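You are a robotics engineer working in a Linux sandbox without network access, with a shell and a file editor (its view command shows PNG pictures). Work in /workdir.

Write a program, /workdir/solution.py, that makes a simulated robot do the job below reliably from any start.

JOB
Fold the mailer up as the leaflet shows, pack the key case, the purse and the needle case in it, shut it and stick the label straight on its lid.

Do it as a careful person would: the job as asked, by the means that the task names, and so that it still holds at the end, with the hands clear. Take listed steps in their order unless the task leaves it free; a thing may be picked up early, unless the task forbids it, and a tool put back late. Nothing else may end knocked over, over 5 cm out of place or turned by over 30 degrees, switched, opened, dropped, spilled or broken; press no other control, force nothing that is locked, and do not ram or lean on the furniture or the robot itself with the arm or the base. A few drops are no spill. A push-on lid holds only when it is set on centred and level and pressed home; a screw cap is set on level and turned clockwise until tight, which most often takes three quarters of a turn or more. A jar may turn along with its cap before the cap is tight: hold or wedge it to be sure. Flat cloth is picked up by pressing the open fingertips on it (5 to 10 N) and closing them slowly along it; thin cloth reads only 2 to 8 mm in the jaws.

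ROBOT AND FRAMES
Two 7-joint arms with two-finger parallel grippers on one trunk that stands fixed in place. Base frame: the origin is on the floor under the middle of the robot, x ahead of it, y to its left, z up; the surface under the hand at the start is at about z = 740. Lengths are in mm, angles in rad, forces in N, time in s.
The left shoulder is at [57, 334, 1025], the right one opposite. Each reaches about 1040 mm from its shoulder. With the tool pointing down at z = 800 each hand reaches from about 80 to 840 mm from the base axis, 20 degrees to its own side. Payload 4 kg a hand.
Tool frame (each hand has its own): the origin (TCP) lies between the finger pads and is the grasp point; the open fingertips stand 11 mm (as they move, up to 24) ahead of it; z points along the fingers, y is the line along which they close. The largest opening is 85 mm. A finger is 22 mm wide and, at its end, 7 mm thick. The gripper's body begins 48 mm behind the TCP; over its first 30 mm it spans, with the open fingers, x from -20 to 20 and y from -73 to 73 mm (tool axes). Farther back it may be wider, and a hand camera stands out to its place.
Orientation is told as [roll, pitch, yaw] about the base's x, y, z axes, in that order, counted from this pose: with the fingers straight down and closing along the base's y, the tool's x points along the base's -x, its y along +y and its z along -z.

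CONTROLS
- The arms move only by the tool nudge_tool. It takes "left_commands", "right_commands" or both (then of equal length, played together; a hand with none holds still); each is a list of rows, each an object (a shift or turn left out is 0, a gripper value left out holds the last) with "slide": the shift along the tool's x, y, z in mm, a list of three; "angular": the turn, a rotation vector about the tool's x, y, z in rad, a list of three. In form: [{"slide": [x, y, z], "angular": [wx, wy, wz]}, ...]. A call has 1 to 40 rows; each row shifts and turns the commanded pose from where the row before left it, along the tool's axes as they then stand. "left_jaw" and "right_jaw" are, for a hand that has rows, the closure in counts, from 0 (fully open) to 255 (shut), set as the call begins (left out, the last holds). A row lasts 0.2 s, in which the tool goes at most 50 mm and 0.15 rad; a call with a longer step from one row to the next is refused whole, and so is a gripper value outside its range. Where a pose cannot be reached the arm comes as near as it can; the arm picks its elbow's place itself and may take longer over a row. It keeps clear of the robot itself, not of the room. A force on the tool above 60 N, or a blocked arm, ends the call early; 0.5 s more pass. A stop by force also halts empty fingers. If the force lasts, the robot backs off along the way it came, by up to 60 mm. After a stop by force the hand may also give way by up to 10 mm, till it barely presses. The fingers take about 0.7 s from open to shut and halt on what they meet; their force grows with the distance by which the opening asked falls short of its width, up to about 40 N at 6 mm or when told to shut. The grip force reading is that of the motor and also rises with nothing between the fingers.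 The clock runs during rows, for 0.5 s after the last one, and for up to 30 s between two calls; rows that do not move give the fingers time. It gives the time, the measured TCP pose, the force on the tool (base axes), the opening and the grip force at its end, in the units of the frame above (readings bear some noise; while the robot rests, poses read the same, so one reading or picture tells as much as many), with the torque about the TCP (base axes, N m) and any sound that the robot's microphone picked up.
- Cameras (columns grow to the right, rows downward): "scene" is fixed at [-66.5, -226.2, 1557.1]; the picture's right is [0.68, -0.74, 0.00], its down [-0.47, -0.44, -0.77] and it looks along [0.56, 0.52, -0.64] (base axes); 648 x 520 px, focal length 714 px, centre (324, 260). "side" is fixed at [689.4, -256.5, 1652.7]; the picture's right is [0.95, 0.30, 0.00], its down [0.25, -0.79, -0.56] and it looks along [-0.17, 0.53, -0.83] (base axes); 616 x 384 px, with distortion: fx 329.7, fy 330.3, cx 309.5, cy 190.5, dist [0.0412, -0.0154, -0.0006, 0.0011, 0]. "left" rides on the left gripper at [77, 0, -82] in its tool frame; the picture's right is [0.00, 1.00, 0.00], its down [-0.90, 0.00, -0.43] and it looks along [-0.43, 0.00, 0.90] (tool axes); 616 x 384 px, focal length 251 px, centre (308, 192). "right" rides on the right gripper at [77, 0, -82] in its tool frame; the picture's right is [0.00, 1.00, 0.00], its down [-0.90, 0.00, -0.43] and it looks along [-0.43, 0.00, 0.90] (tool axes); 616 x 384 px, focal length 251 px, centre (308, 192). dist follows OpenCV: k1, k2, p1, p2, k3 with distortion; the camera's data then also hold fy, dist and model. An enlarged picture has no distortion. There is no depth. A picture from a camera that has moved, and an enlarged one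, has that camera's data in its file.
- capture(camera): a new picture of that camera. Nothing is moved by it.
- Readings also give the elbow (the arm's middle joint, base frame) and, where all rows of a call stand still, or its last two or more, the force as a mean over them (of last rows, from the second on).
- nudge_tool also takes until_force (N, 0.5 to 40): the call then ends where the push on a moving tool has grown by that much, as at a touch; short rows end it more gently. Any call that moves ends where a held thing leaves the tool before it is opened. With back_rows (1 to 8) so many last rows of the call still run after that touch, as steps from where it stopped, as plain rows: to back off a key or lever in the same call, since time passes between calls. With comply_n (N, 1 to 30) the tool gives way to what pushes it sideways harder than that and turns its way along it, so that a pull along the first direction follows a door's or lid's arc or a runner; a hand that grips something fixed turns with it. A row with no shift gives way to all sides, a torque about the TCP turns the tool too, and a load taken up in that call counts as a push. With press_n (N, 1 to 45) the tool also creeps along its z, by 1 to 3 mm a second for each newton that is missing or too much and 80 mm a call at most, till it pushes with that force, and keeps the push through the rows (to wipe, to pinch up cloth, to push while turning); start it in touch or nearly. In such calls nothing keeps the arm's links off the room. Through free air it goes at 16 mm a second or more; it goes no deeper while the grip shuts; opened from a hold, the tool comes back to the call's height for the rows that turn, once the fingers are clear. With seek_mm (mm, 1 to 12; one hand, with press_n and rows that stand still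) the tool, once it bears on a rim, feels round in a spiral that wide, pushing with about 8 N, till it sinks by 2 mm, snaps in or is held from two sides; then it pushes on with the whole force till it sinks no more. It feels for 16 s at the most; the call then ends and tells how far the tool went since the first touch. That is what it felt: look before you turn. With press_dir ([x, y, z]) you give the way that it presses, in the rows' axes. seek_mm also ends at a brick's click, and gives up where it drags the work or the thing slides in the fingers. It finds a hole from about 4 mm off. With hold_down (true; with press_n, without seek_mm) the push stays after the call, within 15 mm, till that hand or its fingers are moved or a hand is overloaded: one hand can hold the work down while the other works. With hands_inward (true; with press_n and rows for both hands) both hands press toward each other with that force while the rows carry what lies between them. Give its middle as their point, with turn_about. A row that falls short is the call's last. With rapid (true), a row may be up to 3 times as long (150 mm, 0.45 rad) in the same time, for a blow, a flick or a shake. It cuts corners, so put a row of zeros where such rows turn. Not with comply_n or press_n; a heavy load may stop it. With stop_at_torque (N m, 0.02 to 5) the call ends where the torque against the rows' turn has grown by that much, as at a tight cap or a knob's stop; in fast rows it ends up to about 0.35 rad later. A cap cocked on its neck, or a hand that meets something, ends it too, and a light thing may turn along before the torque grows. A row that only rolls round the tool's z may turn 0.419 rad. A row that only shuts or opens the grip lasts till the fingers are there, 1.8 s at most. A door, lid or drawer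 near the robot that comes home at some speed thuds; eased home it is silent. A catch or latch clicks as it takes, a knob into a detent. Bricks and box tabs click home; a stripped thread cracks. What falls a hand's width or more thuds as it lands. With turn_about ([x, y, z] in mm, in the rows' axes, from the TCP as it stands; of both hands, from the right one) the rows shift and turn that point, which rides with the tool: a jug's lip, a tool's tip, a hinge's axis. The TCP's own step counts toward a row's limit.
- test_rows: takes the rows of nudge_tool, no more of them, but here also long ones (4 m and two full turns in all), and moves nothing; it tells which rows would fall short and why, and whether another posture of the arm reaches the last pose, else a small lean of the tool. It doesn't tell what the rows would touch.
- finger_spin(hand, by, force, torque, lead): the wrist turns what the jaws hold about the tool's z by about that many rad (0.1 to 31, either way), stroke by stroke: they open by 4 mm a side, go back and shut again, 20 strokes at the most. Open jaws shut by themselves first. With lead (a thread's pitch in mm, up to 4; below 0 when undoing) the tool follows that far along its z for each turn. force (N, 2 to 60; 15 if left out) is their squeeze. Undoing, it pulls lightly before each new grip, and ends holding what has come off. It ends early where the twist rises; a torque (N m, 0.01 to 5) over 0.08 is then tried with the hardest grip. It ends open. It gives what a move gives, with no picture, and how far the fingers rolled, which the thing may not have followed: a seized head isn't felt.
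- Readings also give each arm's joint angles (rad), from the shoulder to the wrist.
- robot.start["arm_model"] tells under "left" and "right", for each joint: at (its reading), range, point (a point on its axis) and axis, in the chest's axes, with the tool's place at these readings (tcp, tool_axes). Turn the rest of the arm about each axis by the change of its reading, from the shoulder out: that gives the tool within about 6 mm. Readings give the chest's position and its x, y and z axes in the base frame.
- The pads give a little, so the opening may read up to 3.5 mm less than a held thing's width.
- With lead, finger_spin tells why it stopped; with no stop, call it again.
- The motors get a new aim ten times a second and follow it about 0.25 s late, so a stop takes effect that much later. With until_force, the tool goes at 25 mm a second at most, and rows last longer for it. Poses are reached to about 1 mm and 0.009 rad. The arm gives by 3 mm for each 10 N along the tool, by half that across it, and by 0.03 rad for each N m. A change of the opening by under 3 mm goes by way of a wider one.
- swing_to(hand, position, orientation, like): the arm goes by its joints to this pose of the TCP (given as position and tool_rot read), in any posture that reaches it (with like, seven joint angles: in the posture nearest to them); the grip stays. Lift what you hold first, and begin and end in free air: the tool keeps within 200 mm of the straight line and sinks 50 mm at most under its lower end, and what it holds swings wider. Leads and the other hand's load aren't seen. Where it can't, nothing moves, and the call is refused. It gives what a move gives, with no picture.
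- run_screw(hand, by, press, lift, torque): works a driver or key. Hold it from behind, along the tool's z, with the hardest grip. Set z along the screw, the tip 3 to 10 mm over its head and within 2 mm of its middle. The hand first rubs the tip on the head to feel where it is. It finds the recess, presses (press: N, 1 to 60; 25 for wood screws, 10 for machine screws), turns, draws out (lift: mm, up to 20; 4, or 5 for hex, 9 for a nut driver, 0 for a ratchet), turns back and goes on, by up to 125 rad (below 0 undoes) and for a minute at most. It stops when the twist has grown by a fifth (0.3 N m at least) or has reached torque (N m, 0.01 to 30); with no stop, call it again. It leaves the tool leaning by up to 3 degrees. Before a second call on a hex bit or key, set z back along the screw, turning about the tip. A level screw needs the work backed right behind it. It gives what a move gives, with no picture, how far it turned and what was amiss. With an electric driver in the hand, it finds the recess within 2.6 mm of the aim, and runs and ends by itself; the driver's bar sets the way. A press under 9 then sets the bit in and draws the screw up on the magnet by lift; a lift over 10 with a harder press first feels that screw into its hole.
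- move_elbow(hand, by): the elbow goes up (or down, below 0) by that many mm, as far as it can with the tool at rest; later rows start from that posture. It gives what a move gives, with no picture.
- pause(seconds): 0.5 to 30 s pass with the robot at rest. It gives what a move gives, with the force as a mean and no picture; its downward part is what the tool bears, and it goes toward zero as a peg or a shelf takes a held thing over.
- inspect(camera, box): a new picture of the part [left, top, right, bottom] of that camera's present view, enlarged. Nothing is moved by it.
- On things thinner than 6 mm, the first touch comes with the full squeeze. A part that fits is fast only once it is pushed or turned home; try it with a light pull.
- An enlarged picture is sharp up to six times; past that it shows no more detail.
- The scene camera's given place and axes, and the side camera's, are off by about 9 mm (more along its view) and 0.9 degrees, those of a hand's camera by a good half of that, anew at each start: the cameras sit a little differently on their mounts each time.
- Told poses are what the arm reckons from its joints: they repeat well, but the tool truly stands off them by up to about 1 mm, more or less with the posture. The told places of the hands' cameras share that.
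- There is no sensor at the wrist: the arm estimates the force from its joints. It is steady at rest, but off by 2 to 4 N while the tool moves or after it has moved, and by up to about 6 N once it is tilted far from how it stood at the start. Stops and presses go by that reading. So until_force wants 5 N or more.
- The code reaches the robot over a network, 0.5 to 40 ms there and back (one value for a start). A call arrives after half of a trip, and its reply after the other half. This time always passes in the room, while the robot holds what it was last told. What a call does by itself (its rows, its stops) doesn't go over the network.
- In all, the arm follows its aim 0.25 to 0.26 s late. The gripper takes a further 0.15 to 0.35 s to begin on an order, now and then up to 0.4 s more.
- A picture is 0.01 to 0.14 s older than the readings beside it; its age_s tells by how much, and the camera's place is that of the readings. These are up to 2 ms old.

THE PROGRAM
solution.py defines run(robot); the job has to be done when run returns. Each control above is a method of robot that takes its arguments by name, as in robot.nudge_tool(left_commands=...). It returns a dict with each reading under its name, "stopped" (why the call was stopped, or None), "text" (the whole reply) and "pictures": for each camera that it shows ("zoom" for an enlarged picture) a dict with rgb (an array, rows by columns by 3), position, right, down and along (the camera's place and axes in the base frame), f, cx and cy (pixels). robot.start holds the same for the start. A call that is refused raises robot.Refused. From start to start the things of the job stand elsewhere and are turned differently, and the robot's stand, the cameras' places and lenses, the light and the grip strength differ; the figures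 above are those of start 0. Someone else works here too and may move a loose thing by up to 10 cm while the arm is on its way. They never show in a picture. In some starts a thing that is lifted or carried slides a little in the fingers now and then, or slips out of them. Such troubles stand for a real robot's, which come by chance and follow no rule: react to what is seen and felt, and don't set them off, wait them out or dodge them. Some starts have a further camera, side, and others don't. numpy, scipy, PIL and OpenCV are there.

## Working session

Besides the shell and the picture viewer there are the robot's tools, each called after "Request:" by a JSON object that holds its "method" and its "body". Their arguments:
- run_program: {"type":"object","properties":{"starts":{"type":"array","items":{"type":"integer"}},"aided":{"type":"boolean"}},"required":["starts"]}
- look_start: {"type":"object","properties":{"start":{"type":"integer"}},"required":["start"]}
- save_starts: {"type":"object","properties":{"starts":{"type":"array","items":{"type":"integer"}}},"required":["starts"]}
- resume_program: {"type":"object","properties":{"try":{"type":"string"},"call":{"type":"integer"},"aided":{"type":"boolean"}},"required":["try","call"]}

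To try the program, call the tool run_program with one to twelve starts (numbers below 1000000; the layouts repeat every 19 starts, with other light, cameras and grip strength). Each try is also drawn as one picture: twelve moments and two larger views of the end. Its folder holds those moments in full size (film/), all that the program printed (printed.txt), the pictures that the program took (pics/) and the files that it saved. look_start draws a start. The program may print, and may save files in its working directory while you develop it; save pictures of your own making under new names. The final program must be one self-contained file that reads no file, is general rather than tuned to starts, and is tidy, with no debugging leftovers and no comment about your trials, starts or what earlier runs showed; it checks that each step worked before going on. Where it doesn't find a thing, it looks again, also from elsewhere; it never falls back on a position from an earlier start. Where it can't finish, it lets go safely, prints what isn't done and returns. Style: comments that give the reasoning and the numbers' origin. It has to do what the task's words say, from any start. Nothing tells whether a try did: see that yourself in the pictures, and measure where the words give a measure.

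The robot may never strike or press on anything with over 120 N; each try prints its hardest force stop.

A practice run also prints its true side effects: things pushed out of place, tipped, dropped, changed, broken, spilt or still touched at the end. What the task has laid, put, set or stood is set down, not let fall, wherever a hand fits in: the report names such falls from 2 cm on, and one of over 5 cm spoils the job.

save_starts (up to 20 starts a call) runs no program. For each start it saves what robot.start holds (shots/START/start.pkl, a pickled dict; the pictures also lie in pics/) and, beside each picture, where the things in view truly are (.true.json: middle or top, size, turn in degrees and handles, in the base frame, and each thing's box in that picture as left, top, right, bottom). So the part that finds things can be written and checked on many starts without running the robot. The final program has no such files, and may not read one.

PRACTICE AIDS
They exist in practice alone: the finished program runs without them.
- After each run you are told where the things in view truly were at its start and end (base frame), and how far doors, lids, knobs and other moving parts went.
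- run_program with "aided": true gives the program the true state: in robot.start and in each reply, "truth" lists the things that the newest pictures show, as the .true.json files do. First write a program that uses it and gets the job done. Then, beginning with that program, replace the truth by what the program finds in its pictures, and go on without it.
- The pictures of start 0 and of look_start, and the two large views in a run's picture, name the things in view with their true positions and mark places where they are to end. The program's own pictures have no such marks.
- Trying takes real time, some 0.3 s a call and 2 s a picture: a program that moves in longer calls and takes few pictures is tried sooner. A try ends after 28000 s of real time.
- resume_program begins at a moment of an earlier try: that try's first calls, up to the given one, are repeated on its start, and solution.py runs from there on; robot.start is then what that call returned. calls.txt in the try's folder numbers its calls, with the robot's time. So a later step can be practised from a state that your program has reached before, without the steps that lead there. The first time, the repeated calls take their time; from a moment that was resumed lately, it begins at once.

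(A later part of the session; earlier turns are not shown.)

```bash
cd /workdir; for s in 39 42; do echo "=== $s"; sed -n '/== wings/,$p' runs/069_start$s/log.txt | cut -c1-420; done
```

```text
=== 39
== wings #352 t672 real 1308
#375 t725 wings measure at [602 234] -93 err [ 0.9 -1.3] 0.4 lid=38(36) back=84(nan) | q0.38 
== shut #375 t725 real 1405
#387 t759 shut measure at [600 220] -95 err [-10.6  -0.8] 0.7 flap=64(64) lid=41(nan) | q0.15 <<< BAD
#394 t771 shut look at [602 226] -94 err [ 0.7 -0.2] 0.5 back=84(85) lid=41(70) | q0.16 <<< BAD
  #400 STOP stopped in row 4 (right hand): the held thing left the tool; the commanded pose is now the measured one
#407 t798 shut measure at [613 229] -97 err [ 2.3 -8.1] 1.8 lid=66(67) | flap 88(50) q-0.15 <<< BAD
FAILED #407 t798 shut the lid did not stay shut ['shut:1620']
{'front': 84.7, 'back': 85.4, 'lid': 67.2, 'flap': 50.1, 'lo': 89.6, 'lt': 90.5, 'li': 88.9, 'lfe': 89.5, 'lbe': 89.5, 'lw': 88.6, 'ro': 89.6, 'rt': 87.1, 'ri': 90.4, 'rfe': 89.5, 'rbe': 89.5, 'rw': 88.4}
=== 42
== wings #336 t657 real 1352
#357 t705 wings measure at [605 233] -93 err [1.5 0.2] -0.1 lid=39(36) back=84(nan) | q0.40 
== shut #357 t705 real 1447
#369 t738 shut measure at [586 222] -81 err [-4.7 18.6] -12.0 flap=-11(12) lid=38(nan) | q-0.30 <<< BAD
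#381 t770 shut measure at [579 223] -79 err [-3.1 25.5] -13.3 flap=-17(12) lid=38(nan) | q-0.33 <<< BAD
#393 t802 shut measure at [582 224] -79 err [-4.6 22.5] -12.3 flap=4(12) lid=37(nan) | q-0.31 <<< BAD
FAILED #393 t802 shut the flap would not fold ['shut:1604', 'crease_flap:1586', 'attempts:23']
{'front': 85.5, 'back': 85.6, 'lid': 36.4, 'flap': 11.6, 'lo': 89.6, 'lt': 92.0, 'li': 86.4, 'lfe': 89.5, 'lbe': 89.5, 'lw': 87.4, 'ro': 89.6, 'rt': 91.9, 'ri': 87.5, 'rfe': 89.5, 'rbe': 89.5, 'rw': 87.5}
```

```bash
cd /workdir; for s in 47 50 53 60; do echo "=== $s"; sed -n '/== wings/,$p' runs/069_start$s/log.txt | cut -c1-420; done; cat dev/tr.py
```

```text
=== 47
== wings #330 t639 real 1309
#353 t692 wings measure at [602 234] -94 err [ 1.9 -1.8] 0.6 lid=39(34) back=83(nan) | q0.42 
== shut #353 t692 real 1406
#365 t727 shut measure at [608 213] -103 err [-17.3 -10. ] 8.4 flap=61(60) lid=40(nan) | q-0.14 <<< BAD
#372 t740 shut look at [607 224] -107 err [-5.3 -6. ] 11.2 back=83(91) lid=41(61) | q-0.05 <<< BAD
  #378 STOP stopped in row 4 (right hand): the held thing left the tool; the commanded pose is now the measured one
#385 t769 shut measure at [616 224] -111 err [ -3.6 -18.9] 14.0 lid=67(65) | flap 88(46) q-0.25 <<< BAD
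FAILED #385 t769 shut the lid did not stay shut ['shut:1620']
{'front': 89.1, 'back': 91.1, 'lid': 65.1, 'flap': 46.2, 'lo': 89.6, 'lt': 91.0, 'li': 87.6, 'lfe': 89.5, 'lbe': 89.5, 'lw': 88.6, 'ro': 89.6, 'rt': 91.1, 'ri': 88.0, 'rfe': 89.5, 'rbe': 89.6, 'rw': 88.6}
=== 50
== wings #320 t612 real 1231
#344 t669 wings measure at [605 234] -93 err [ 0.7 -0. ] 0.2 lid=31(nan) back=85(nan) | q0.39 
== shut #344 t669 real 1330
#356 t704 shut measure at [601 218] -97 err [-10.8  -2. ] 2.9 flap=71(62) lid=30(nan) | q0.11 <<< BAD
#363 t715 shut look at [608 224] -96 err [ 1.1 -0.8] 0.4 back=85(87) lid=33(70) | flap 71(61) tilt 1 q0.14 <<< BAD
  #369 STOP stopped in row 4 (right hand): the held thing left the tool; the commanded pose is now the measured one
#376 t745 shut measure at [612 226] -97 err [ 2.5 -4.4] 2.4 lid=90(76) | flap 88(48) rt 93(86) q-0.14 <<< BAD
== label_lid #376 t745 real 1496
#379 t749 again label true [651.0, 0.0, 815.0] -75.0 tilt 0 err [ 0.1 -0.3] -0
#391 t772 peeled label true [609.0, -11.0, 870.0] -78.0 tilt 65 err [42.1 10.7] 3
askew (0,)
label on lid [21.9  4.2 93. ] yaw 3.0 tilt 20 [816.0, 849.0]
FAILED #429 t826 label_lid the label does not lie straight on the lid ['label_lid:1691', 'stick:1842', 'stick:1688']
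{'front': 85.5, 'back': 90.8, 'lid': 69.3, 'flap': 46.6, 'lo': 89.6, 'lt': 88.2, 'li': 91.2, 'lfe': 89.5, 'lbe': 89.5, 'lw': 88.7, 'ro': 89.6, 'rt': 85.0, 'ri': 93.0, 'rfe': 89.5, 'rbe': 89.5, 'rw': 88.7}
=== 53
== wings #340 t674 real 1366
#363 t730 wings measure at [603 234] -94 err [-0.2 -5. ] 0.2 lid=36(34) back=84(nan) | rt 93(85) q0.43 
== shut #363 t730 real 1466
#375 t764 shut measure at [591 223] -92 err [-12.2   3.1] -2.8 flap=75(72) lid=35(nan) | rt 93(86) ri 87(94) q-0.05 <<< BAD
#382 t777 shut look at [593 230] -90 err [-3.3 -0.2] -4.6 back=84(nan) lid=37(40) | rt 93(86) ri 87(94) q0.20 <<< BAD
  #385 STOP stopped in row 4 (right hand): the held thing left the tool; the commanded pose is now the measured one
  #386 STOP stopped in row 7 (left hand): the held thing left the tool; the commanded pose is now the measured one
  #389 STOP stopped in row 3 (left hand): the held thing left the tool; the commanded pose is now the measured one
  #390 STOP stopped in row 5 (right hand): the held thing left the tool; the commanded pose is now the measured one
#398 t810 shut measure at [586 248] -87 err [9.  5.1] -5.7 lid=73(91) | rt 93(85) q-0.18 <<< BAD
FAILED #398 t810 shut the lid did not stay shut ['shut:1620']
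{'front': 85.1, 'back': 91.0, 'lid': 90.8, 'flap': 88.7, 'lo': 89.6, 'lt': 91.6, 'li': 88.3, 'lfe': 89.5, 'lbe': 89.5, 'lw': 88.6, 'ro': 90.2, 'rt': 85.1, 'ri': 93.6, 'rfe': 89.8, 'rbe': 89.8, 'rw': 89.0}
=== 60
== wings #342 t651 real 1322
#363 t702 wings measure at [604 235] -101 err [3.5 0.2] 0.4 lid=35(nan) back=87(nan) | q0.35 
== shut #363 t702 real 1413
  #368 STOP stopped in row 17 (left hand): the force on the tool passed its limit at 67 N (the readings are from after the
FAILED #368 t716 shut a move was stopped: stopped in row 17 (left hand): the force on the tool passed its limit at 67 N (the reading ['shut:1604', 'crease_flap:1592', 'go:1079', 'both:1095']
{'front': 84.9, 'back': 84.6, 'lid': 45.5, 'flap': 26.5, 'lo': 89.6, 'lt': 91.9, 'li': 87.5, 'lfe': 89.5, 'lbe': 89.5, 'lw': 87.8, 'ro': 89.6, 'rt': 91.4, 'ri': 88.0, 'rfe': 89.5, 'rbe': 89.5, 'rw': 89.9}
import pickle,sys,numpy as np
# tr.py run_dir from to [hands] [j]
np.set_printoptions(precision=1,suppress=True,linewidth=220)
t=pickle.load(open(sys.argv[1]+'/trace.pkl','rb')); a,b=int(sys.argv[2]),int(sys.argv[3]); hs=[h for h in ('left','right') if h[0] in (sys.argv[4] if len(sys.argv)>4 else 'lr')]
for n,name,r,k in t:
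    if a<=n<=b:
        s='#%d t%.1f %s %s'%(n,r['t'],name[:5],{x:(np.round(y,2).tolist() if isinstance(y,list) else y) for x,y in k.items() if x not in('press_dir','like','position','orientation')})
        for h in hs: s+=' | %s p%s r%s F%s T%s w%.1f'%(h[0],np.array(r[h+'_position']),np.degrees(r[h+'_tool_rot']),np.array(r[h+'_contact_force']),np.round(r[h+'_wrist_torque'],2).tolist(),r[h+'_grip_width'])+(' q%s'%np.round(r[h+'_joint angles'],2).tolist() if len(sys.argv)>5 else '')
        print(s, (r['stopped'] or '')[:40])
```

```bash
cd /workdir; python dev/tr.py runs/069_start42 357 370 lr | cut -c1-260; echo; python dev/tr.py runs/069_start39 375 408 lr | cut -c1-260
```

```text
#358 t707.4 nudge {'right_jaw': 255} | l p[593.  418.9 920.2] r[  0.2 -29.8 -94. ] F[ 0.   0.1 -1.1] T[0.08, -0.19, 0.16] w85.2 | r p[519.  142.2 866.6] r[  0.1  51.8 -93. ] F[1.  0.7 0.8] T[0.25, -0.01, -0.11] w0.0 
#359 t708.9 nudge {} | l p[592.9 418.8 920.4] r[  0.2 -29.8 -94. ] F[ 0.2 -0.4 -0.9] T[0.25, -0.06, 0.12] w85.2 | r p[553.9 140.1 833.7] r[  0.2  51.9 -92.9] F[0.2 0.1 1.8] T[0.07, -0.05, -0.16] w0.0 
#360 t710.2 nudge {'press_n': 16, 'hold_down': True, 'right_jaw': 255} | l p[592.8 418.8 920.4] r[  0.2 -29.9 -94. ] F[-0.5 -0.1 -0.9] T[0.23, -0.09, 0.19] w85.2 | r p[554.1 142.9 826.3] r[  0.5  52.3 -92.7] F[ 0.6  3.2 11.4] T[0.15, 0.04, -0.06] w0.0 
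#361 t714.9 nudge {'left_jaw': 255} | l p[612.9 251.3 981.6] r[  0.    0.1 177.2] F[-1.3  0.3  0.1] T[0.12, -0.18, -0.07] w0.0 | r p[554.8 143.1 818.4] r[  0.9  52.2 -92.5] F[ 1.7  2.1 13.6] T[0.09, 0.02, -0.05] w0.0 
#362 t718.8 nudge {} | l p[571.8 254.2 888.4] r[ -0.2  -0.1 176.8] F[-0.4 -0.7  2.7] T[0.32, -0.13, -0.02] w0.0 | r p[552.7 144.2 812.5] r[  0.9  51.9 -92.2] F[-0.8  5.1 11.7] T[-0.16, -0.08, -0.12] w0.0 
#363 t727.3 pause {'seconds': 8} | l p[571.6 254.2 888.5] r[ -0.2   0.  176.8] F[-0.6 -1.4  1.6] T[0.34, -0.16, 0.01] w0.0 | r p[552.8 143.8 812.5] r[  0.8  51.9 -92.2] F[-0.9  4.5 11.9] T[-0.13, -0.08, -0.09] w0.0 
#364 t729.6 nudge {} | l p[588.8 254.4 952.6] r[ -0.3  -0.1 176.8] F[-1.5 -1.6  0.9] T[0.22, -0.12, 0.05] w0.0 | r p[553.  143.4 812.7] r[  0.9  51.9 -92.2] F[-1.2  3.3 12.5] T[-0.1, -0.08, -0.09] w0.0 
#365 t734.3 nudge {'left_jaw': 1} | l p[593.  416.5 920.9] r[ -0.1 -29.9 -92.9] F[ 0.2 -2.1  0.9] T[0.57, -0.02, -0.15] w85.2 | r p[553.  143.2 812.7] r[  0.9  51.9 -92.2] F[-1.4  3.  12.6] T[-0.02, -0.2, -0.09] w0.0 
#366 t735.6 nudge {} | l p[592.8 416.3 920.6] r[ -0.2 -29.9 -92.9] F[-0.3 -1.8  0.7] T[0.45, 0.05, -0.07] w85.2 | r p[543.8 138.  831.6] r[ -0.2  52.1 -93.6] F[-0.4  0.7  0.4] T[0.2, -0.12, -0.3] w0.0 
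#367 t737.1 nudge {} | l p[593.1 415.9 920.6] r[ -0.2 -29.9 -92.9] F[-1.2 -0.8  0.3] T[0.37, -0.09, 0.05] w85.2 | r p[499.6  84.2 901.7] r[ -0.1  52.1 -93.4] F[0.4 0.8 0. ] T[0.05, -0.01, -0.14] w0.0 
#368 t738.1 pause {'seconds': 0.5} | l p[592.9 416.3 920.7] r[ -0.2 -29.9 -92.9] F[-1.2 -1.4 -0.2] T[0.37, -0.1, 0.04] w85.2 | r p[499.7  84.2 901.6] r[ -0.2  52.1 -93.4] F[0.3 0.9 0. ] T[0.04, 0.0, -0.15] w0.0 
#370 t739.5 nudge {'right_jaw': 255} | l p[592.9 416.3 920.6] r[ -0.2 -29.9 -92.9] F[-0.5 -1.   0.4] T[0.4, -0.03, 0.01] w85.2 | r p[518.2 140.2 865.7] r[ -0.5  52.1 -93.1] F[0.5 0.5 0.2] T[0.2, -0.06, -0.15] w0.0 

#376 t727.7 nudge {'right_jaw': 255} | l p[591.6 416.9 920.3] r[  0.  -29.9 -93.8] F[-1.2 -2.2  2.4] T[0.51, -0.21, 0.18] w85.3 | r p[514.9 143.5 866.7] r[  0.2  51.8 -92.7] F[1.  0.2 0. ] T[-0.1, 0.13, 0.11] w0.0 
#377 t729.2 nudge {} | l p[591.6 417.  920.4] r[  0.  -29.9 -93.8] F[-1.2 -2.   0.4] T[0.17, 0.02, 0.25] w85.3 | r p[550.5 142.4 832.7] r[  0.1  51.8 -92.7] F[0.3 1.6 1.2] T[-0.41, 0.14, 0.08] w0.0 
#378 t730.5 nudge {'press_n': 16, 'hold_down': True, 'right_jaw': 255} | l p[591.5 416.9 920.4] r[  0.  -29.9 -93.8] F[-1.6 -1.2  0.2] T[0.12, -0.14, 0.17] w85.3 | r p[550.7 144.4 825.1] r[  0.7  52.2 -92.2] F[ 0.9  3.6 11.1] T[-0.24, 0.12, 0.04] w0.0 
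#379 t735.1 nudge {'left_jaw': 255} | l p[607.6 252.  981.5] r[ -0.1   0.  177.2] F[-0.6 -0.4  0.9] T[0.14, 0.16, 0.0] w0.0 | r p[551.3 145.  819.7] r[  1.   52.1 -91.9] F[-0.8  4.1 15.3] T[-0.45, -0.16, -0.1] w0.0 
#380 t739.0 nudge {} | l p[565.3 254.3 888.3] r[  0.   -0.2 177.1] F[-6.3 -1.4  3.4] T[0.08, -0.22, 0.04] w0.0 | r p[551.5 144.7 816.7] r[  1.   52.2 -91.9] F[ 0.2  3.9 15. ] T[-0.49, -0.06, 0.06] w0.0 
#381 t747.5 pause {'seconds': 8} | l p[565.8 254.3 888.1] r[  0.   -0.1 177.1] F[-5.3 -1.7  3.3] T[-0.04, -0.08, 0.03] w0.0 | r p[551.6 144.6 816.6] r[  1.1  52.3 -91.8] F[ 0.9  4.9 16.2] T[-0.52, -0.05, 0.08] w0.0 
#382 t749.6 nudge {} | l p[586.4 254.1 952.3] r[ -0.1   0.  177.3] F[-3.3 -0.4  0.2] T[-0.02, -0.32, 0.26] w0.0 | r p[551.6 144.4 816.6] r[  1.1  52.3 -91.9] F[-0.3  4.3 16.2] T[-0.54, -0.14, -0.01] w0.0 
#383 t754.4 nudge {'left_jaw': 1} | l p[590.1 415.9 919.9] r[ -0.3 -29.8 -92.7] F[-1.4 -1.9  1.6] T[0.41, -0.15, 0.25] w85.3 | r p[551.6 144.6 816.4] r[  1.   52.2 -91.9] F[-0.8  4.5 14.7] T[-0.56, -0.17, -0.08] w0.0 
#384 t756.4 nudge {} | l p[590.1 415.9 920. ] r[ -0.2 -29.8 -92.9] F[-2.5 -1.6  1.4] T[0.24, -0.33, 0.2] w85.3 | r p[540.  140.9 829.5] r[ -0.5  51.9 -92.8] F[-1.4  2.4 -1.5] T[-0.08, -0.03, -0.15] w0.0 
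#385 t757.7 nudge {} | l p[590.2 415.9 920. ] r[ -0.2 -29.8 -92.9] F[-1.7 -2.   1.4] T[0.42, 0.04, 0.15] w85.3 | r p[498.3  85.2 902.5] r[ -0.1  51.9 -92.9] F[-1.9  0.6  0.8] T[-0.32, -0.24, -0.04] w0.0 
#386 t758.7 pause {'seconds': 0.5} | l p[590.2 415.9 920. ] r[ -0.2 -29.8 -92.9] F[-3.  -1.6  1.6] T[0.43, -0.25, 0.17] w85.3 | r p[498.4  84.9 901.5] r[ -0.2  51.9 -92.8] F[-1.3  0.9 -0.2] T[-0.24, -0.18, 0.0] w0.0 
#388 t760.9 nudge {} | l p[590.2 415.8 920.1] r[ -0.2 -29.8 -92.9] F[-1.1 -2.   1.1] T[0.53, 0.02, 0.01] w85.3 | r p[572.3 -12.1 934. ] r[ -0.1   9.9 -93. ] F[ 0.4 -0.3  0.9] T[-0.15, 0.1, 0.13] w0.0 
#389 t764.2 nudge {} | l p[590.2 415.8 920. ] r[ -0.2 -29.8 -92.9] F[-1.6 -2.2  1.6] T[0.43, -0.24, 0.13] w85.3 | r p[571.5 -11.7 933.6] r[  0.1 -10.   85.3] F[-0.6  1.   0.2] T[-0.16, -0.11, 0.06] w0.0 
#390 t766.4 move_ {'hand': 'right', 'by': 300} | l p[590.2 415.9 920. ] r[ -0.2 -29.8 -92.9] F[-1.2 -1.9  2.4] T[0.47, -0.16, 0.14] w85.3 | r p[571.8 -11.7 933.8] r[  0.2 -10.   85.6] F[0.6 1.2 2.3] T[-0.27, 0.24, -0.02] w0.0 
#391 t767.9 nudge {'right_jaw': 46} | l p[589.9 416.1 920.3] r[ -0.2 -29.8 -92.9] F[-1.8 -2.7  1.2] T[0.42, -0.14, 0.23] w85.3 | r p[594.  123.1 840.1] r[ -0.6 -25.5  85.9] F[-2.1 -2.   8.7] T[0.27, -0.44, 0.11] w73.7 
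#392 t769.7 nudge {'press_n': 20, 'hold_down': True, 'right_jaw': 46} | l p[589.9 415.8 920.3] r[ -0.2 -29.8 -92.9] F[-1.1 -1.8  1.2] T[0.28, -0.05, 0.14] w85.3 | r p[594.2 124.3 832.3] r[ -1.8 -25.6  86.5] F[-2.  -2.9 13.4] T[0.29, -0.52, 0.1] w77.2 
#393 t770.7 pause {'seconds': 0.5} | l p[589.8 415.8 920.3] r[ -0.2 -29.8 -92.9] F[-0.6 -2.4  1. ] T[0.24, 0.13, 0.03] w85.3 | r p[594.4 124.7 829.5] r[ -2.1 -25.8  86.8] F[-1.6 -1.5 15.6] T[0.32, -0.63, 0.2] w78.3 
#395 t773.0 nudge {'left_jaw': 69} | l p[615.8 239.3 985.7] r[ -0.1   0.4 -93.6] F[-2.1 -0.2  0.6] T[0.13, -0.18, 0.09] w62.1 | r p[595.  125.  828.4] r[ -2.4 -25.9  86.5] F[-5.  -3.6 20.3] T[0.17, -0.84, 0.09] w78.3 
#396 t780.3 nudge {} | l p[584.5 242.7 845.2] r[ 10.2   0.  -93.6] F[-2.6  3.1  8.6] T[0.12, 0.45, 0.02] w62.9 | r p[593.7 124.9 822.7] r[ -0.2 -25.8  85.4] F[-1.8 -0.7 19. ] T[-0.01, 0.27, 0.19] w73.7 
#397 t782.4 nudge {} | l p[561.5 243.1 835.6] r[  0.9   0.2 -93.7] F[0.9 0.8 9. ] T[0.19, -0.18, 0.09] w63.2 | r p[593.8 124.9 822.7] r[ -0.2 -25.8  85.5] F[-2.1 -1.2 18.6] T[0.1, 0.24, 0.23] w73.7 
#398 t787.1 nudge {'press_n': 10} | l p[561.8 243.3 834.1] r[  1.    0.1 -93.7] F[-0.8 -0.6 10.4] T[0.01, -0.51, 0.12] w63.7 | r p[593.8 124.9 822.7] r[ -0.2 -25.8  85.5] F[-2.  -1.1 18.4] T[0.11, 0.23, 0.24] w73.7 
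#399 t788.9 nudge {} | l p[609.2 389.3 927. ] r[ -1.  -10.  -93.4] F[-1.8 -1.1  0.8] T[0.27, -0.08, 0.19] w62.1 | r p[594.  125.  822.5] r[ -0.1 -25.8  85.5] F[-3.  -2.6 19.9] T[0.13, 0.27, 0.24] w74.0 
#400 t790.1 nudge {} | l p[609.4 389.6 927.2] r[ -0.9  -9.9 -93.3] F[-1.6 -1.3  1.9] T[0.35, 0.07, 0.07] w62.1 | r p[591.2 121.  825.2] r[  0.1 -25.   85.4] F[ 0.5 -0.5  1.2] T[-0.21, 0.04, 0.24] w76.7 stopped in row 4 (right hand): the held 
#401 t791.2 nudge {} | l p[609.4 389.7 927.2] r[ -0.9  -9.9 -93.3] F[-1.9 -1.   1.4] T[0.27, -0.06, 0.15] w62.1 | r p[594.  125.  847.6] r[ -0.3 -25.5  85.5] F[ 0.2  0.9 -0.3] T[-0.23, 0.04, 0.05] w69.7 
#402 t792.2 nudge {} | l p[609.4 389.4 927.2] r[ -0.9  -9.9 -93.3] F[-1.2  1.3  1.2] T[0.03, -0.09, -0.03] w62.1 | r p[592.  103.8 896.2] r[ -0.2 -25.5  85.4] F[ 0.   1.8 -0.9] T[-0.23, -0.1, 0.18] w69.7 
#403 t793.5 nudge {} | l p[609.4 389.5 927.2] r[ -0.9  -9.9 -93.3] F[-2.1 -1.1 -0.5] T[0.19, -0.14, 0.02] w62.1 | r p[576.3 -17.  933.3] r[ 0.3 -9.9 85.2] F[-2.2  0.5  1. ] T[-0.24, -0.22, 0.03] w69.7 
#404 t794.2 nudge {} | l p[609.5 389.4 927.2] r[ -0.9  -9.9 -93.3] F[-1.8 -2.2 -0.3] T[0.43, -0.11, 0.03] w62.1 | r p[576.6 -17.  933.6] r[ 0.4 -9.7 85.2] F[-1.8  0.5  1.2] T[-0.23, -0.21, 0.04] w69.7 
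#405 t797.5 nudge {'left_jaw': 1} | l p[546.7 259.4 962.8] r[ -0.2  15.1 176.5] F[-0.9 -0.1  0.9] T[0.28, 0.17, 0.15] w85.3 | r p[576.6 -16.8 933.4] r[ 0.4 -9.7 85.2] F[-2.   1.1  0.9] T[-0.33, -0.34, 0.04] w69.7 
#406 t798.5 pause {'seconds': 0.5} | l p[547.  259.6 962.4] r[ -0.1  15.  176.6] F[-2.1  0.5  1.7] T[0.13, -0.11, 0.09] w85.3 | r p[576.6 -16.8 933.5] r[ 0.4 -9.7 85.2] F[-1.9  1.   0.7] T[-0.31, -0.33, 0.04] w69.7 
```

```bash
cd /workdir; ls runs/069_start39/pics | tail -12; ls runs/069_start42/pics | tail -8; ls runs/069_start39/film; cat dev/mont.py; cat dev/rec.py
```

```text
437_left.json
437_left.png
444_left.json
444_left.png
458_left.json
458_left.png
459_scene.json
459_scene.png
460_left.json
460_left.png
461_right.json
461_right.png
445_left.json
445_left.png
446_scene.json
446_scene.png
447_left.json
447_left.png
448_right.json
448_right.png
00_0s.png
01_39s.png
02_72s.png
03_111s.png
04_158s.png
05_201s.png
06_291s.png
07_361s.png
08_495s.png
09_678s.png
10_754s.png
11_804s.png
import sys
from PIL import Image
# mont.py out cols scale files...
out,cols,sc=sys.argv[1],int(sys.argv[2]),float(sys.argv[3]); ims=[Image.open(f).convert('RGB') for f in sys.argv[4:]]
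ims=[i.resize((int(i.width*sc),int(i.height*sc)),Image.LANCZOS) for i in ims]
w=max(i.width for i in ims); h=max(i.height for i in ims)
W=Image.new('RGB',(w*cols,h*((len(ims)+cols-1)//cols)))
for k,i in enumerate(ims): W.paste(i,((k%cols)*w,(k//cols)*h))
W.save(out)
import sys,pickle,re; sys.path.insert(0,'/workdir/dev')
from lib import *
exec(re.search(r'TRUE = .*',open('/workdir/dev/tail.py').read())[0]); _t=open('/workdir/dev/tail.py').read(); exec(_t[_t.index('def true_mailer'):_t.index('class Dev')])
def records(run):
    R=pickle.load(open(run+'/records.pkl','rb'))
    fs=sorted(glob.glob(run+'/pics/*_left.png')+glob.glob(run+'/pics/*_right.png')); fs=[f[:-4] for f in fs if not f.split('/')[-1].startswith('000')]
    for r,f in zip(R,fs): assert f.endswith(r['hand']); r['file']=f
    return R
def rview(r,cam=None):
    if cam is None: cam=Camera(); cam.mount=r['mount'].copy(); cam.table=r['table']
    return view(r['file'],cam,r['w'])
def believed(r,key='belief'):
    m=Mailer(*r[key][:3]); m.angles=dict(r[key][3]); return m
def truly(r):
    t=true_mailer(r['truth']); b=believed(r,'after' if 'after' in r else 'belief')
    if t: b.centre,b.yaw=t.centre,t.yaw; b.angles.update(t.angles)
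    return b
```

```bash
cd /workdir; ls runs/069_start39/pics | grep png | tail -8; python dev/mont.py tmp/m.png 3 0.9 $(ls runs/069_start39/pics/*.png | tail -8 | head -6); cat dev/lib.py
```

```text
398_left.png
424_left.png
437_left.png
444_left.png
458_left.png
459_scene.png
460_left.png
461_right.png
import json,glob,numpy as np,cv2,sys,time
exec(''.join(open(f).read() for f in sorted(glob.glob('/workdir/src/[a-e]_*.py'))))
np.set_printoptions(precision=1,suppress=True,linewidth=200)
def pic(f):
    c=json.load(open(f+'.json')); c['rgb']=np.ascontiguousarray(cv2.imread(f+'.png')[:,:,::-1]); return c
def view(f,cam,w=None):
    c=pic(f); v=View(c,cam,c.get('w',0) if w is None else w); v.rgb=c['rgb']; v.meta=c; return v
def true_pose(T):
    "blank pose from the hinges' pivots"
    t=T['mailer']; yaw=t['yaw']; P=[];Q=[]
    for n,(par,pt,way,_) in PANELS.items():
        k='mailer '+{'front':'front wall','back':'back wall','flap':'tuck flap'}.get(n,n.replace('outer','outer wall').replace('inner','inner wall').replace('top','wall top').replace('wing','lid wing'))
        if k in T and 'ear' not in n and 'wing' not in n and pt: P.append(pt);Q.append(T[k]['pivot'][:2])
    P=np.array(P+[(0,0)],float);Q=np.array(Q+[t['centre'][:2]]); p=P-P.mean(0);q=Q-Q.mean(0)
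    a=np.degrees(np.arctan2((p[:,0]*q[:,1]-p[:,1]*q[:,0]).sum(),(p*q).sum())); return np.r_[Q.mean(0)-turn_z(a)[:2,:2]@P.mean(0),a]
def draw(m,v,s=2):
    im=cv2.resize(v.rgb,None,fx=s,fy=s,interpolation=cv2.INTER_CUBIC); i,sh,ac,on=m.seen_edges(v.eye())
    for p,o in zip(v.pixels(m.rim()[i]+sh),on):
        if np.abs(p).max()<2000: cv2.circle(im,tuple(np.int32((p+.5)*s)),1,(255,0,255) if o else (0,255,0),-1)
    cs,_=cv2.findContours(np.uint8(cv2.resize(v.shown,None,fx=s,fy=s)<.5),0,1); cv2.drawContours(im,cs,-1,(255,255,0),1)
    return im
def sheet(ims,cols,name='/workdir/tmp/m.png'):
    ims=list(ims)+[0*ims[0]]*(-len(ims)%cols); cv2.imwrite(name,np.vstack([np.hstack(ims[i:i+cols]) for i in range(0,len(ims),cols)])[:,:,::-1])
```

View /workdir/tmp/m.png

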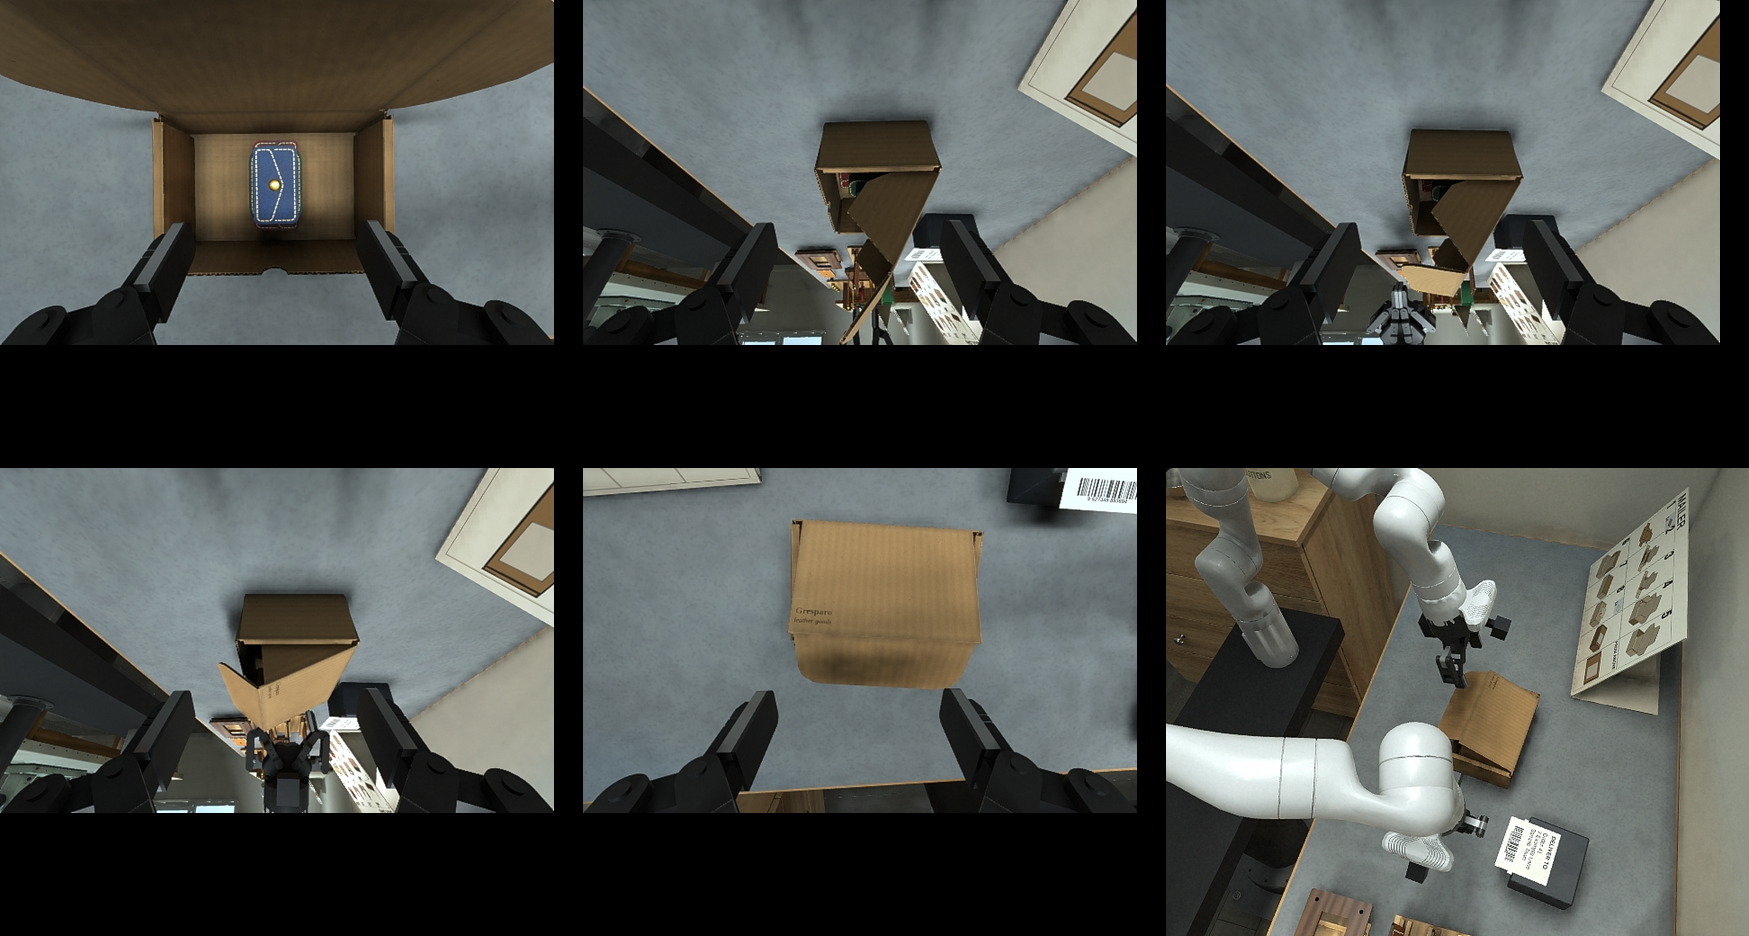

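```bash
cd /workdir; cat runs/069_start44/log.txt | cut -c1-250 | sed -n '1,12p;/== pack_all/,$p'; echo; cat runs/069_start56/log.txt | cut -c1-330
```

```text
== survey #0 t0 real 0
#11 t12 survey survey at [474 230] -85 err [0.9 0.3] 0.0 | q0.15 
#11 t12 survey key case true [637.0, 472.0, 748.0] -154.0 tilt 0 err [-1.  0.] -2
#11 t12 survey purse true [513.0, 636.0, 749.0] 64.0 tilt 0 err [-1.  0.] -4
#11 t12 survey needle case true [501.0, 528.0, 748.0] -105.0 tilt 0 err [-5. -4.] -3
#11 t12 survey label true [733.0, -69.0, 815.0] -87.0 tilt 0 err [-0.3 -0.9] -0
edge 352.0 mounts [ 4.5 -3.9  5.7  0.4  0.  -0.3] [-1.7 -4.2 -1.5  0.1  0.5 -0. ]
== make_room #11 t12 real 22
#14 t18 make_room blank at [474 230] -85 err [-0.5 -0.2] 0.1 | q0.17 
#22 t28 picked lean 25 spin 26 w48.1 key case true [637.0, 472.0, 748.0] -154.0 tilt 0 err [-0.5  0.5] 0
#30 t42 make_room blank at [474 230] -85 err [-0.8 -0.2] 0.2 | q0.17 
#38 t53 picked lean 25 spin 74 w40.0 needle case true [501.0, 528.0, 748.0] -105.0 tilt 0 err [ 0.  -0.5] -1
== pack_all #274 t554 real 1191
#279 t562 pack_all look at [500 232] -94 err [1.7 0.6] 0.6 back=84(nan) lid=3(0) | q0.48 
#289 t577 picked lean 25 spin 90 w47.6 key case true [652.0, 514.0, 748.0] -90.0 tilt 0 err [0.5 0. ] 0
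#297 t592 pack_all look at [500 232] -94 err [ 1.7 -1. ] 0.6 back=83(86) | q0.45 
packed key case [ 0.8  9.2 11. ] yaw 89.36399349767532 tilt 0
#306 t604 picked lean 25 spin 64 w52.0 purse true [513.0, 636.0, 749.0] 64.0 tilt 0 err [1.  0.5] 0
#314 t618 pack_all look at [500 232] -94 err [ 1.8 -1.6] 0.6 back=83(86) | q0.43 
packed purse [ 0.1  3.7 29. ] yaw 89.37674416257008 tilt 0
  #317 STOP stopped in row 14 (left hand): the arm was blocked (upper arm on something outside); the commanded pose is now
FAILED #317 t624 pack_all a move was stopped: stopped in row 14 (left hand): the arm was blocked (upper arm on something outside); the c ['pack_all:1319', 'pack:1837', 'pack:1298', 'pick:1831', 'pick:1243', 'go:247']
{'front': 85.5, 'back': 85.6, 'lid': 0.5, 'flap': 10.5, 'lo': 89.6, 'lt': 92.7, 'li': 86.7, 'lfe': 89.5, 'lbe': 89.5, 'lw': 0.2, 'ro': 89.6, 'rt': 91.5, 'ri': 87.9, 'rfe': 89.5, 'rbe': 89.5, 'rw': 0.3}

== survey #0 t0 real 0
#10 t11 survey survey at [486 353] -93 err [-2.3  1.2] 0.1 | q0.12 
#10 t11 survey key case true [362.0, 752.0, 748.0] -42.0 tilt 0 err [-2.  0.] 0
#10 t11 survey purse true [603.0, 557.0, 749.0] 39.0 tilt 0 err [-3. -1.] -11
#10 t11 survey needle case true [481.0, 749.0, 748.0] -126.0 tilt 0 err [-1. -5.] -2
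#10 t11 survey label true [641.0, 30.0, 815.0] -69.0 tilt 0 err [1.8 1.5] -0
edge 308.0 mounts [-3.1 -1.3 -7.1 -0.3 -0.7  0.3] [-4.  -1.6  7.6  0.1 -0.3  0.3]
== make_room #10 t11 real 21
#13 t16 make_room blank at [486 353] -93 err [0.8 0. ] 0.3 | q0.17 
#26 t31 picked lean 25 spin 44 w52.8 purse true [603.0, 557.0, 749.0] 39.0 tilt 0 err [2.5 0. ] 5
#34 t45 make_room blank at [486 353] -93 err [0.8 0.2] 0.3 | q0.17 
drag to [453. 339.] -90 B [500. 230.] -94.0 C [600. 245.]
#43 t59 make_room blank at [457 338] -88 err [1.2 0.1] -0.3 | q0.17 
== front_wall #43 t59 real 100
#49 t69 front_wall look at [458 341] -89 err [2.2 0.2] -0.0 | q0.19 
#56 t83 front_wall measure at [467 343] -89 err [1.7 0.2] -0.1 front=7(9) | q0.19 
#63 t103 front_wall measure at [468 343] -89 err [2.3 0.5] -0.0 front=84(84) lfe=-7(-6) rfe=-8(-6) | q0.41 
== back_wall #65 t106 real 210
#71 t116 raise_lid look at [466 343] -89 err [2.4 2.3] 0.1 | q0.16 
#79 t130 raise_lid measure at [466 345] -89 err [2.7 2.2] 0.1 flap=16(16) | q0.25 
#99 t183 raise_lid measure at [470 347] -90 err [2.5 0.1] 1.0 back=53(54) lid=2(1) flap=11(10) | q0.47 
#112 t213 back_wall measure at [469 347] -89 err [1.2 0.7] -0.1 back=83(nan) lid=2(1) flap=11(10) | rbe 0(-8) q0.23 
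== ears #115 t218 real 477
#129 t255 ear_left_back measure at [470 349] -90 err [-0.8 -0.4] 1.1 lbe=75(87) back=79(80) | rbe 0(-8) q0.21 <<< BAD
#135 t272 ear_left_front measure at [471 350] -90 err [-1.2 -0.1] 0.3 lfe=63(87) front=82(80) | rbe 0(-8) q0.25 <<< BAD
#152 t314 ear_right_back measure at [470 349] -90 err [-1.1 -0.5] -0.0 rbe=90(90) back=77(78) | q0.28 
#159 t334 ear_right_front measure at [470 349] -90 err [-0.8  0.2] 0.0 rfe=89(88) front=80(80) | q0.29 
== side_walls #165 t346 real 744
  #168 REFUSED it found no way there; nothing moved
FAILED #168 t351 side_walls it found no way there; nothing moved ['side_walls:1534', 'f:1863', 'side_wall:1477', 'park:1137', 'unflip:272', 'call:1749', 'call:67', '_answer:53']
{'front': 84.8, 'back': 85.3, 'lid': 0.6, 'flap': 9.9, 'lo': 0.1, 'lt': -0.0, 'li': -0.0, 'lfe': 87.2, 'lbe': 87.0, 'lw': 0.2, 'ro': 0.0, 'rt': -0.3, 'ri': 0.3, 'rfe': 87.6, 'rbe': 89.8, 'rw': 0.3}
  #173 STOP stopped in row 3 (left hand): the held thing left the tool; the commanded pose is now the measured one
  #176 limit right [1.24, 0.03, 0.66, 1.7, 3.06, -0.46, -0.53]
```

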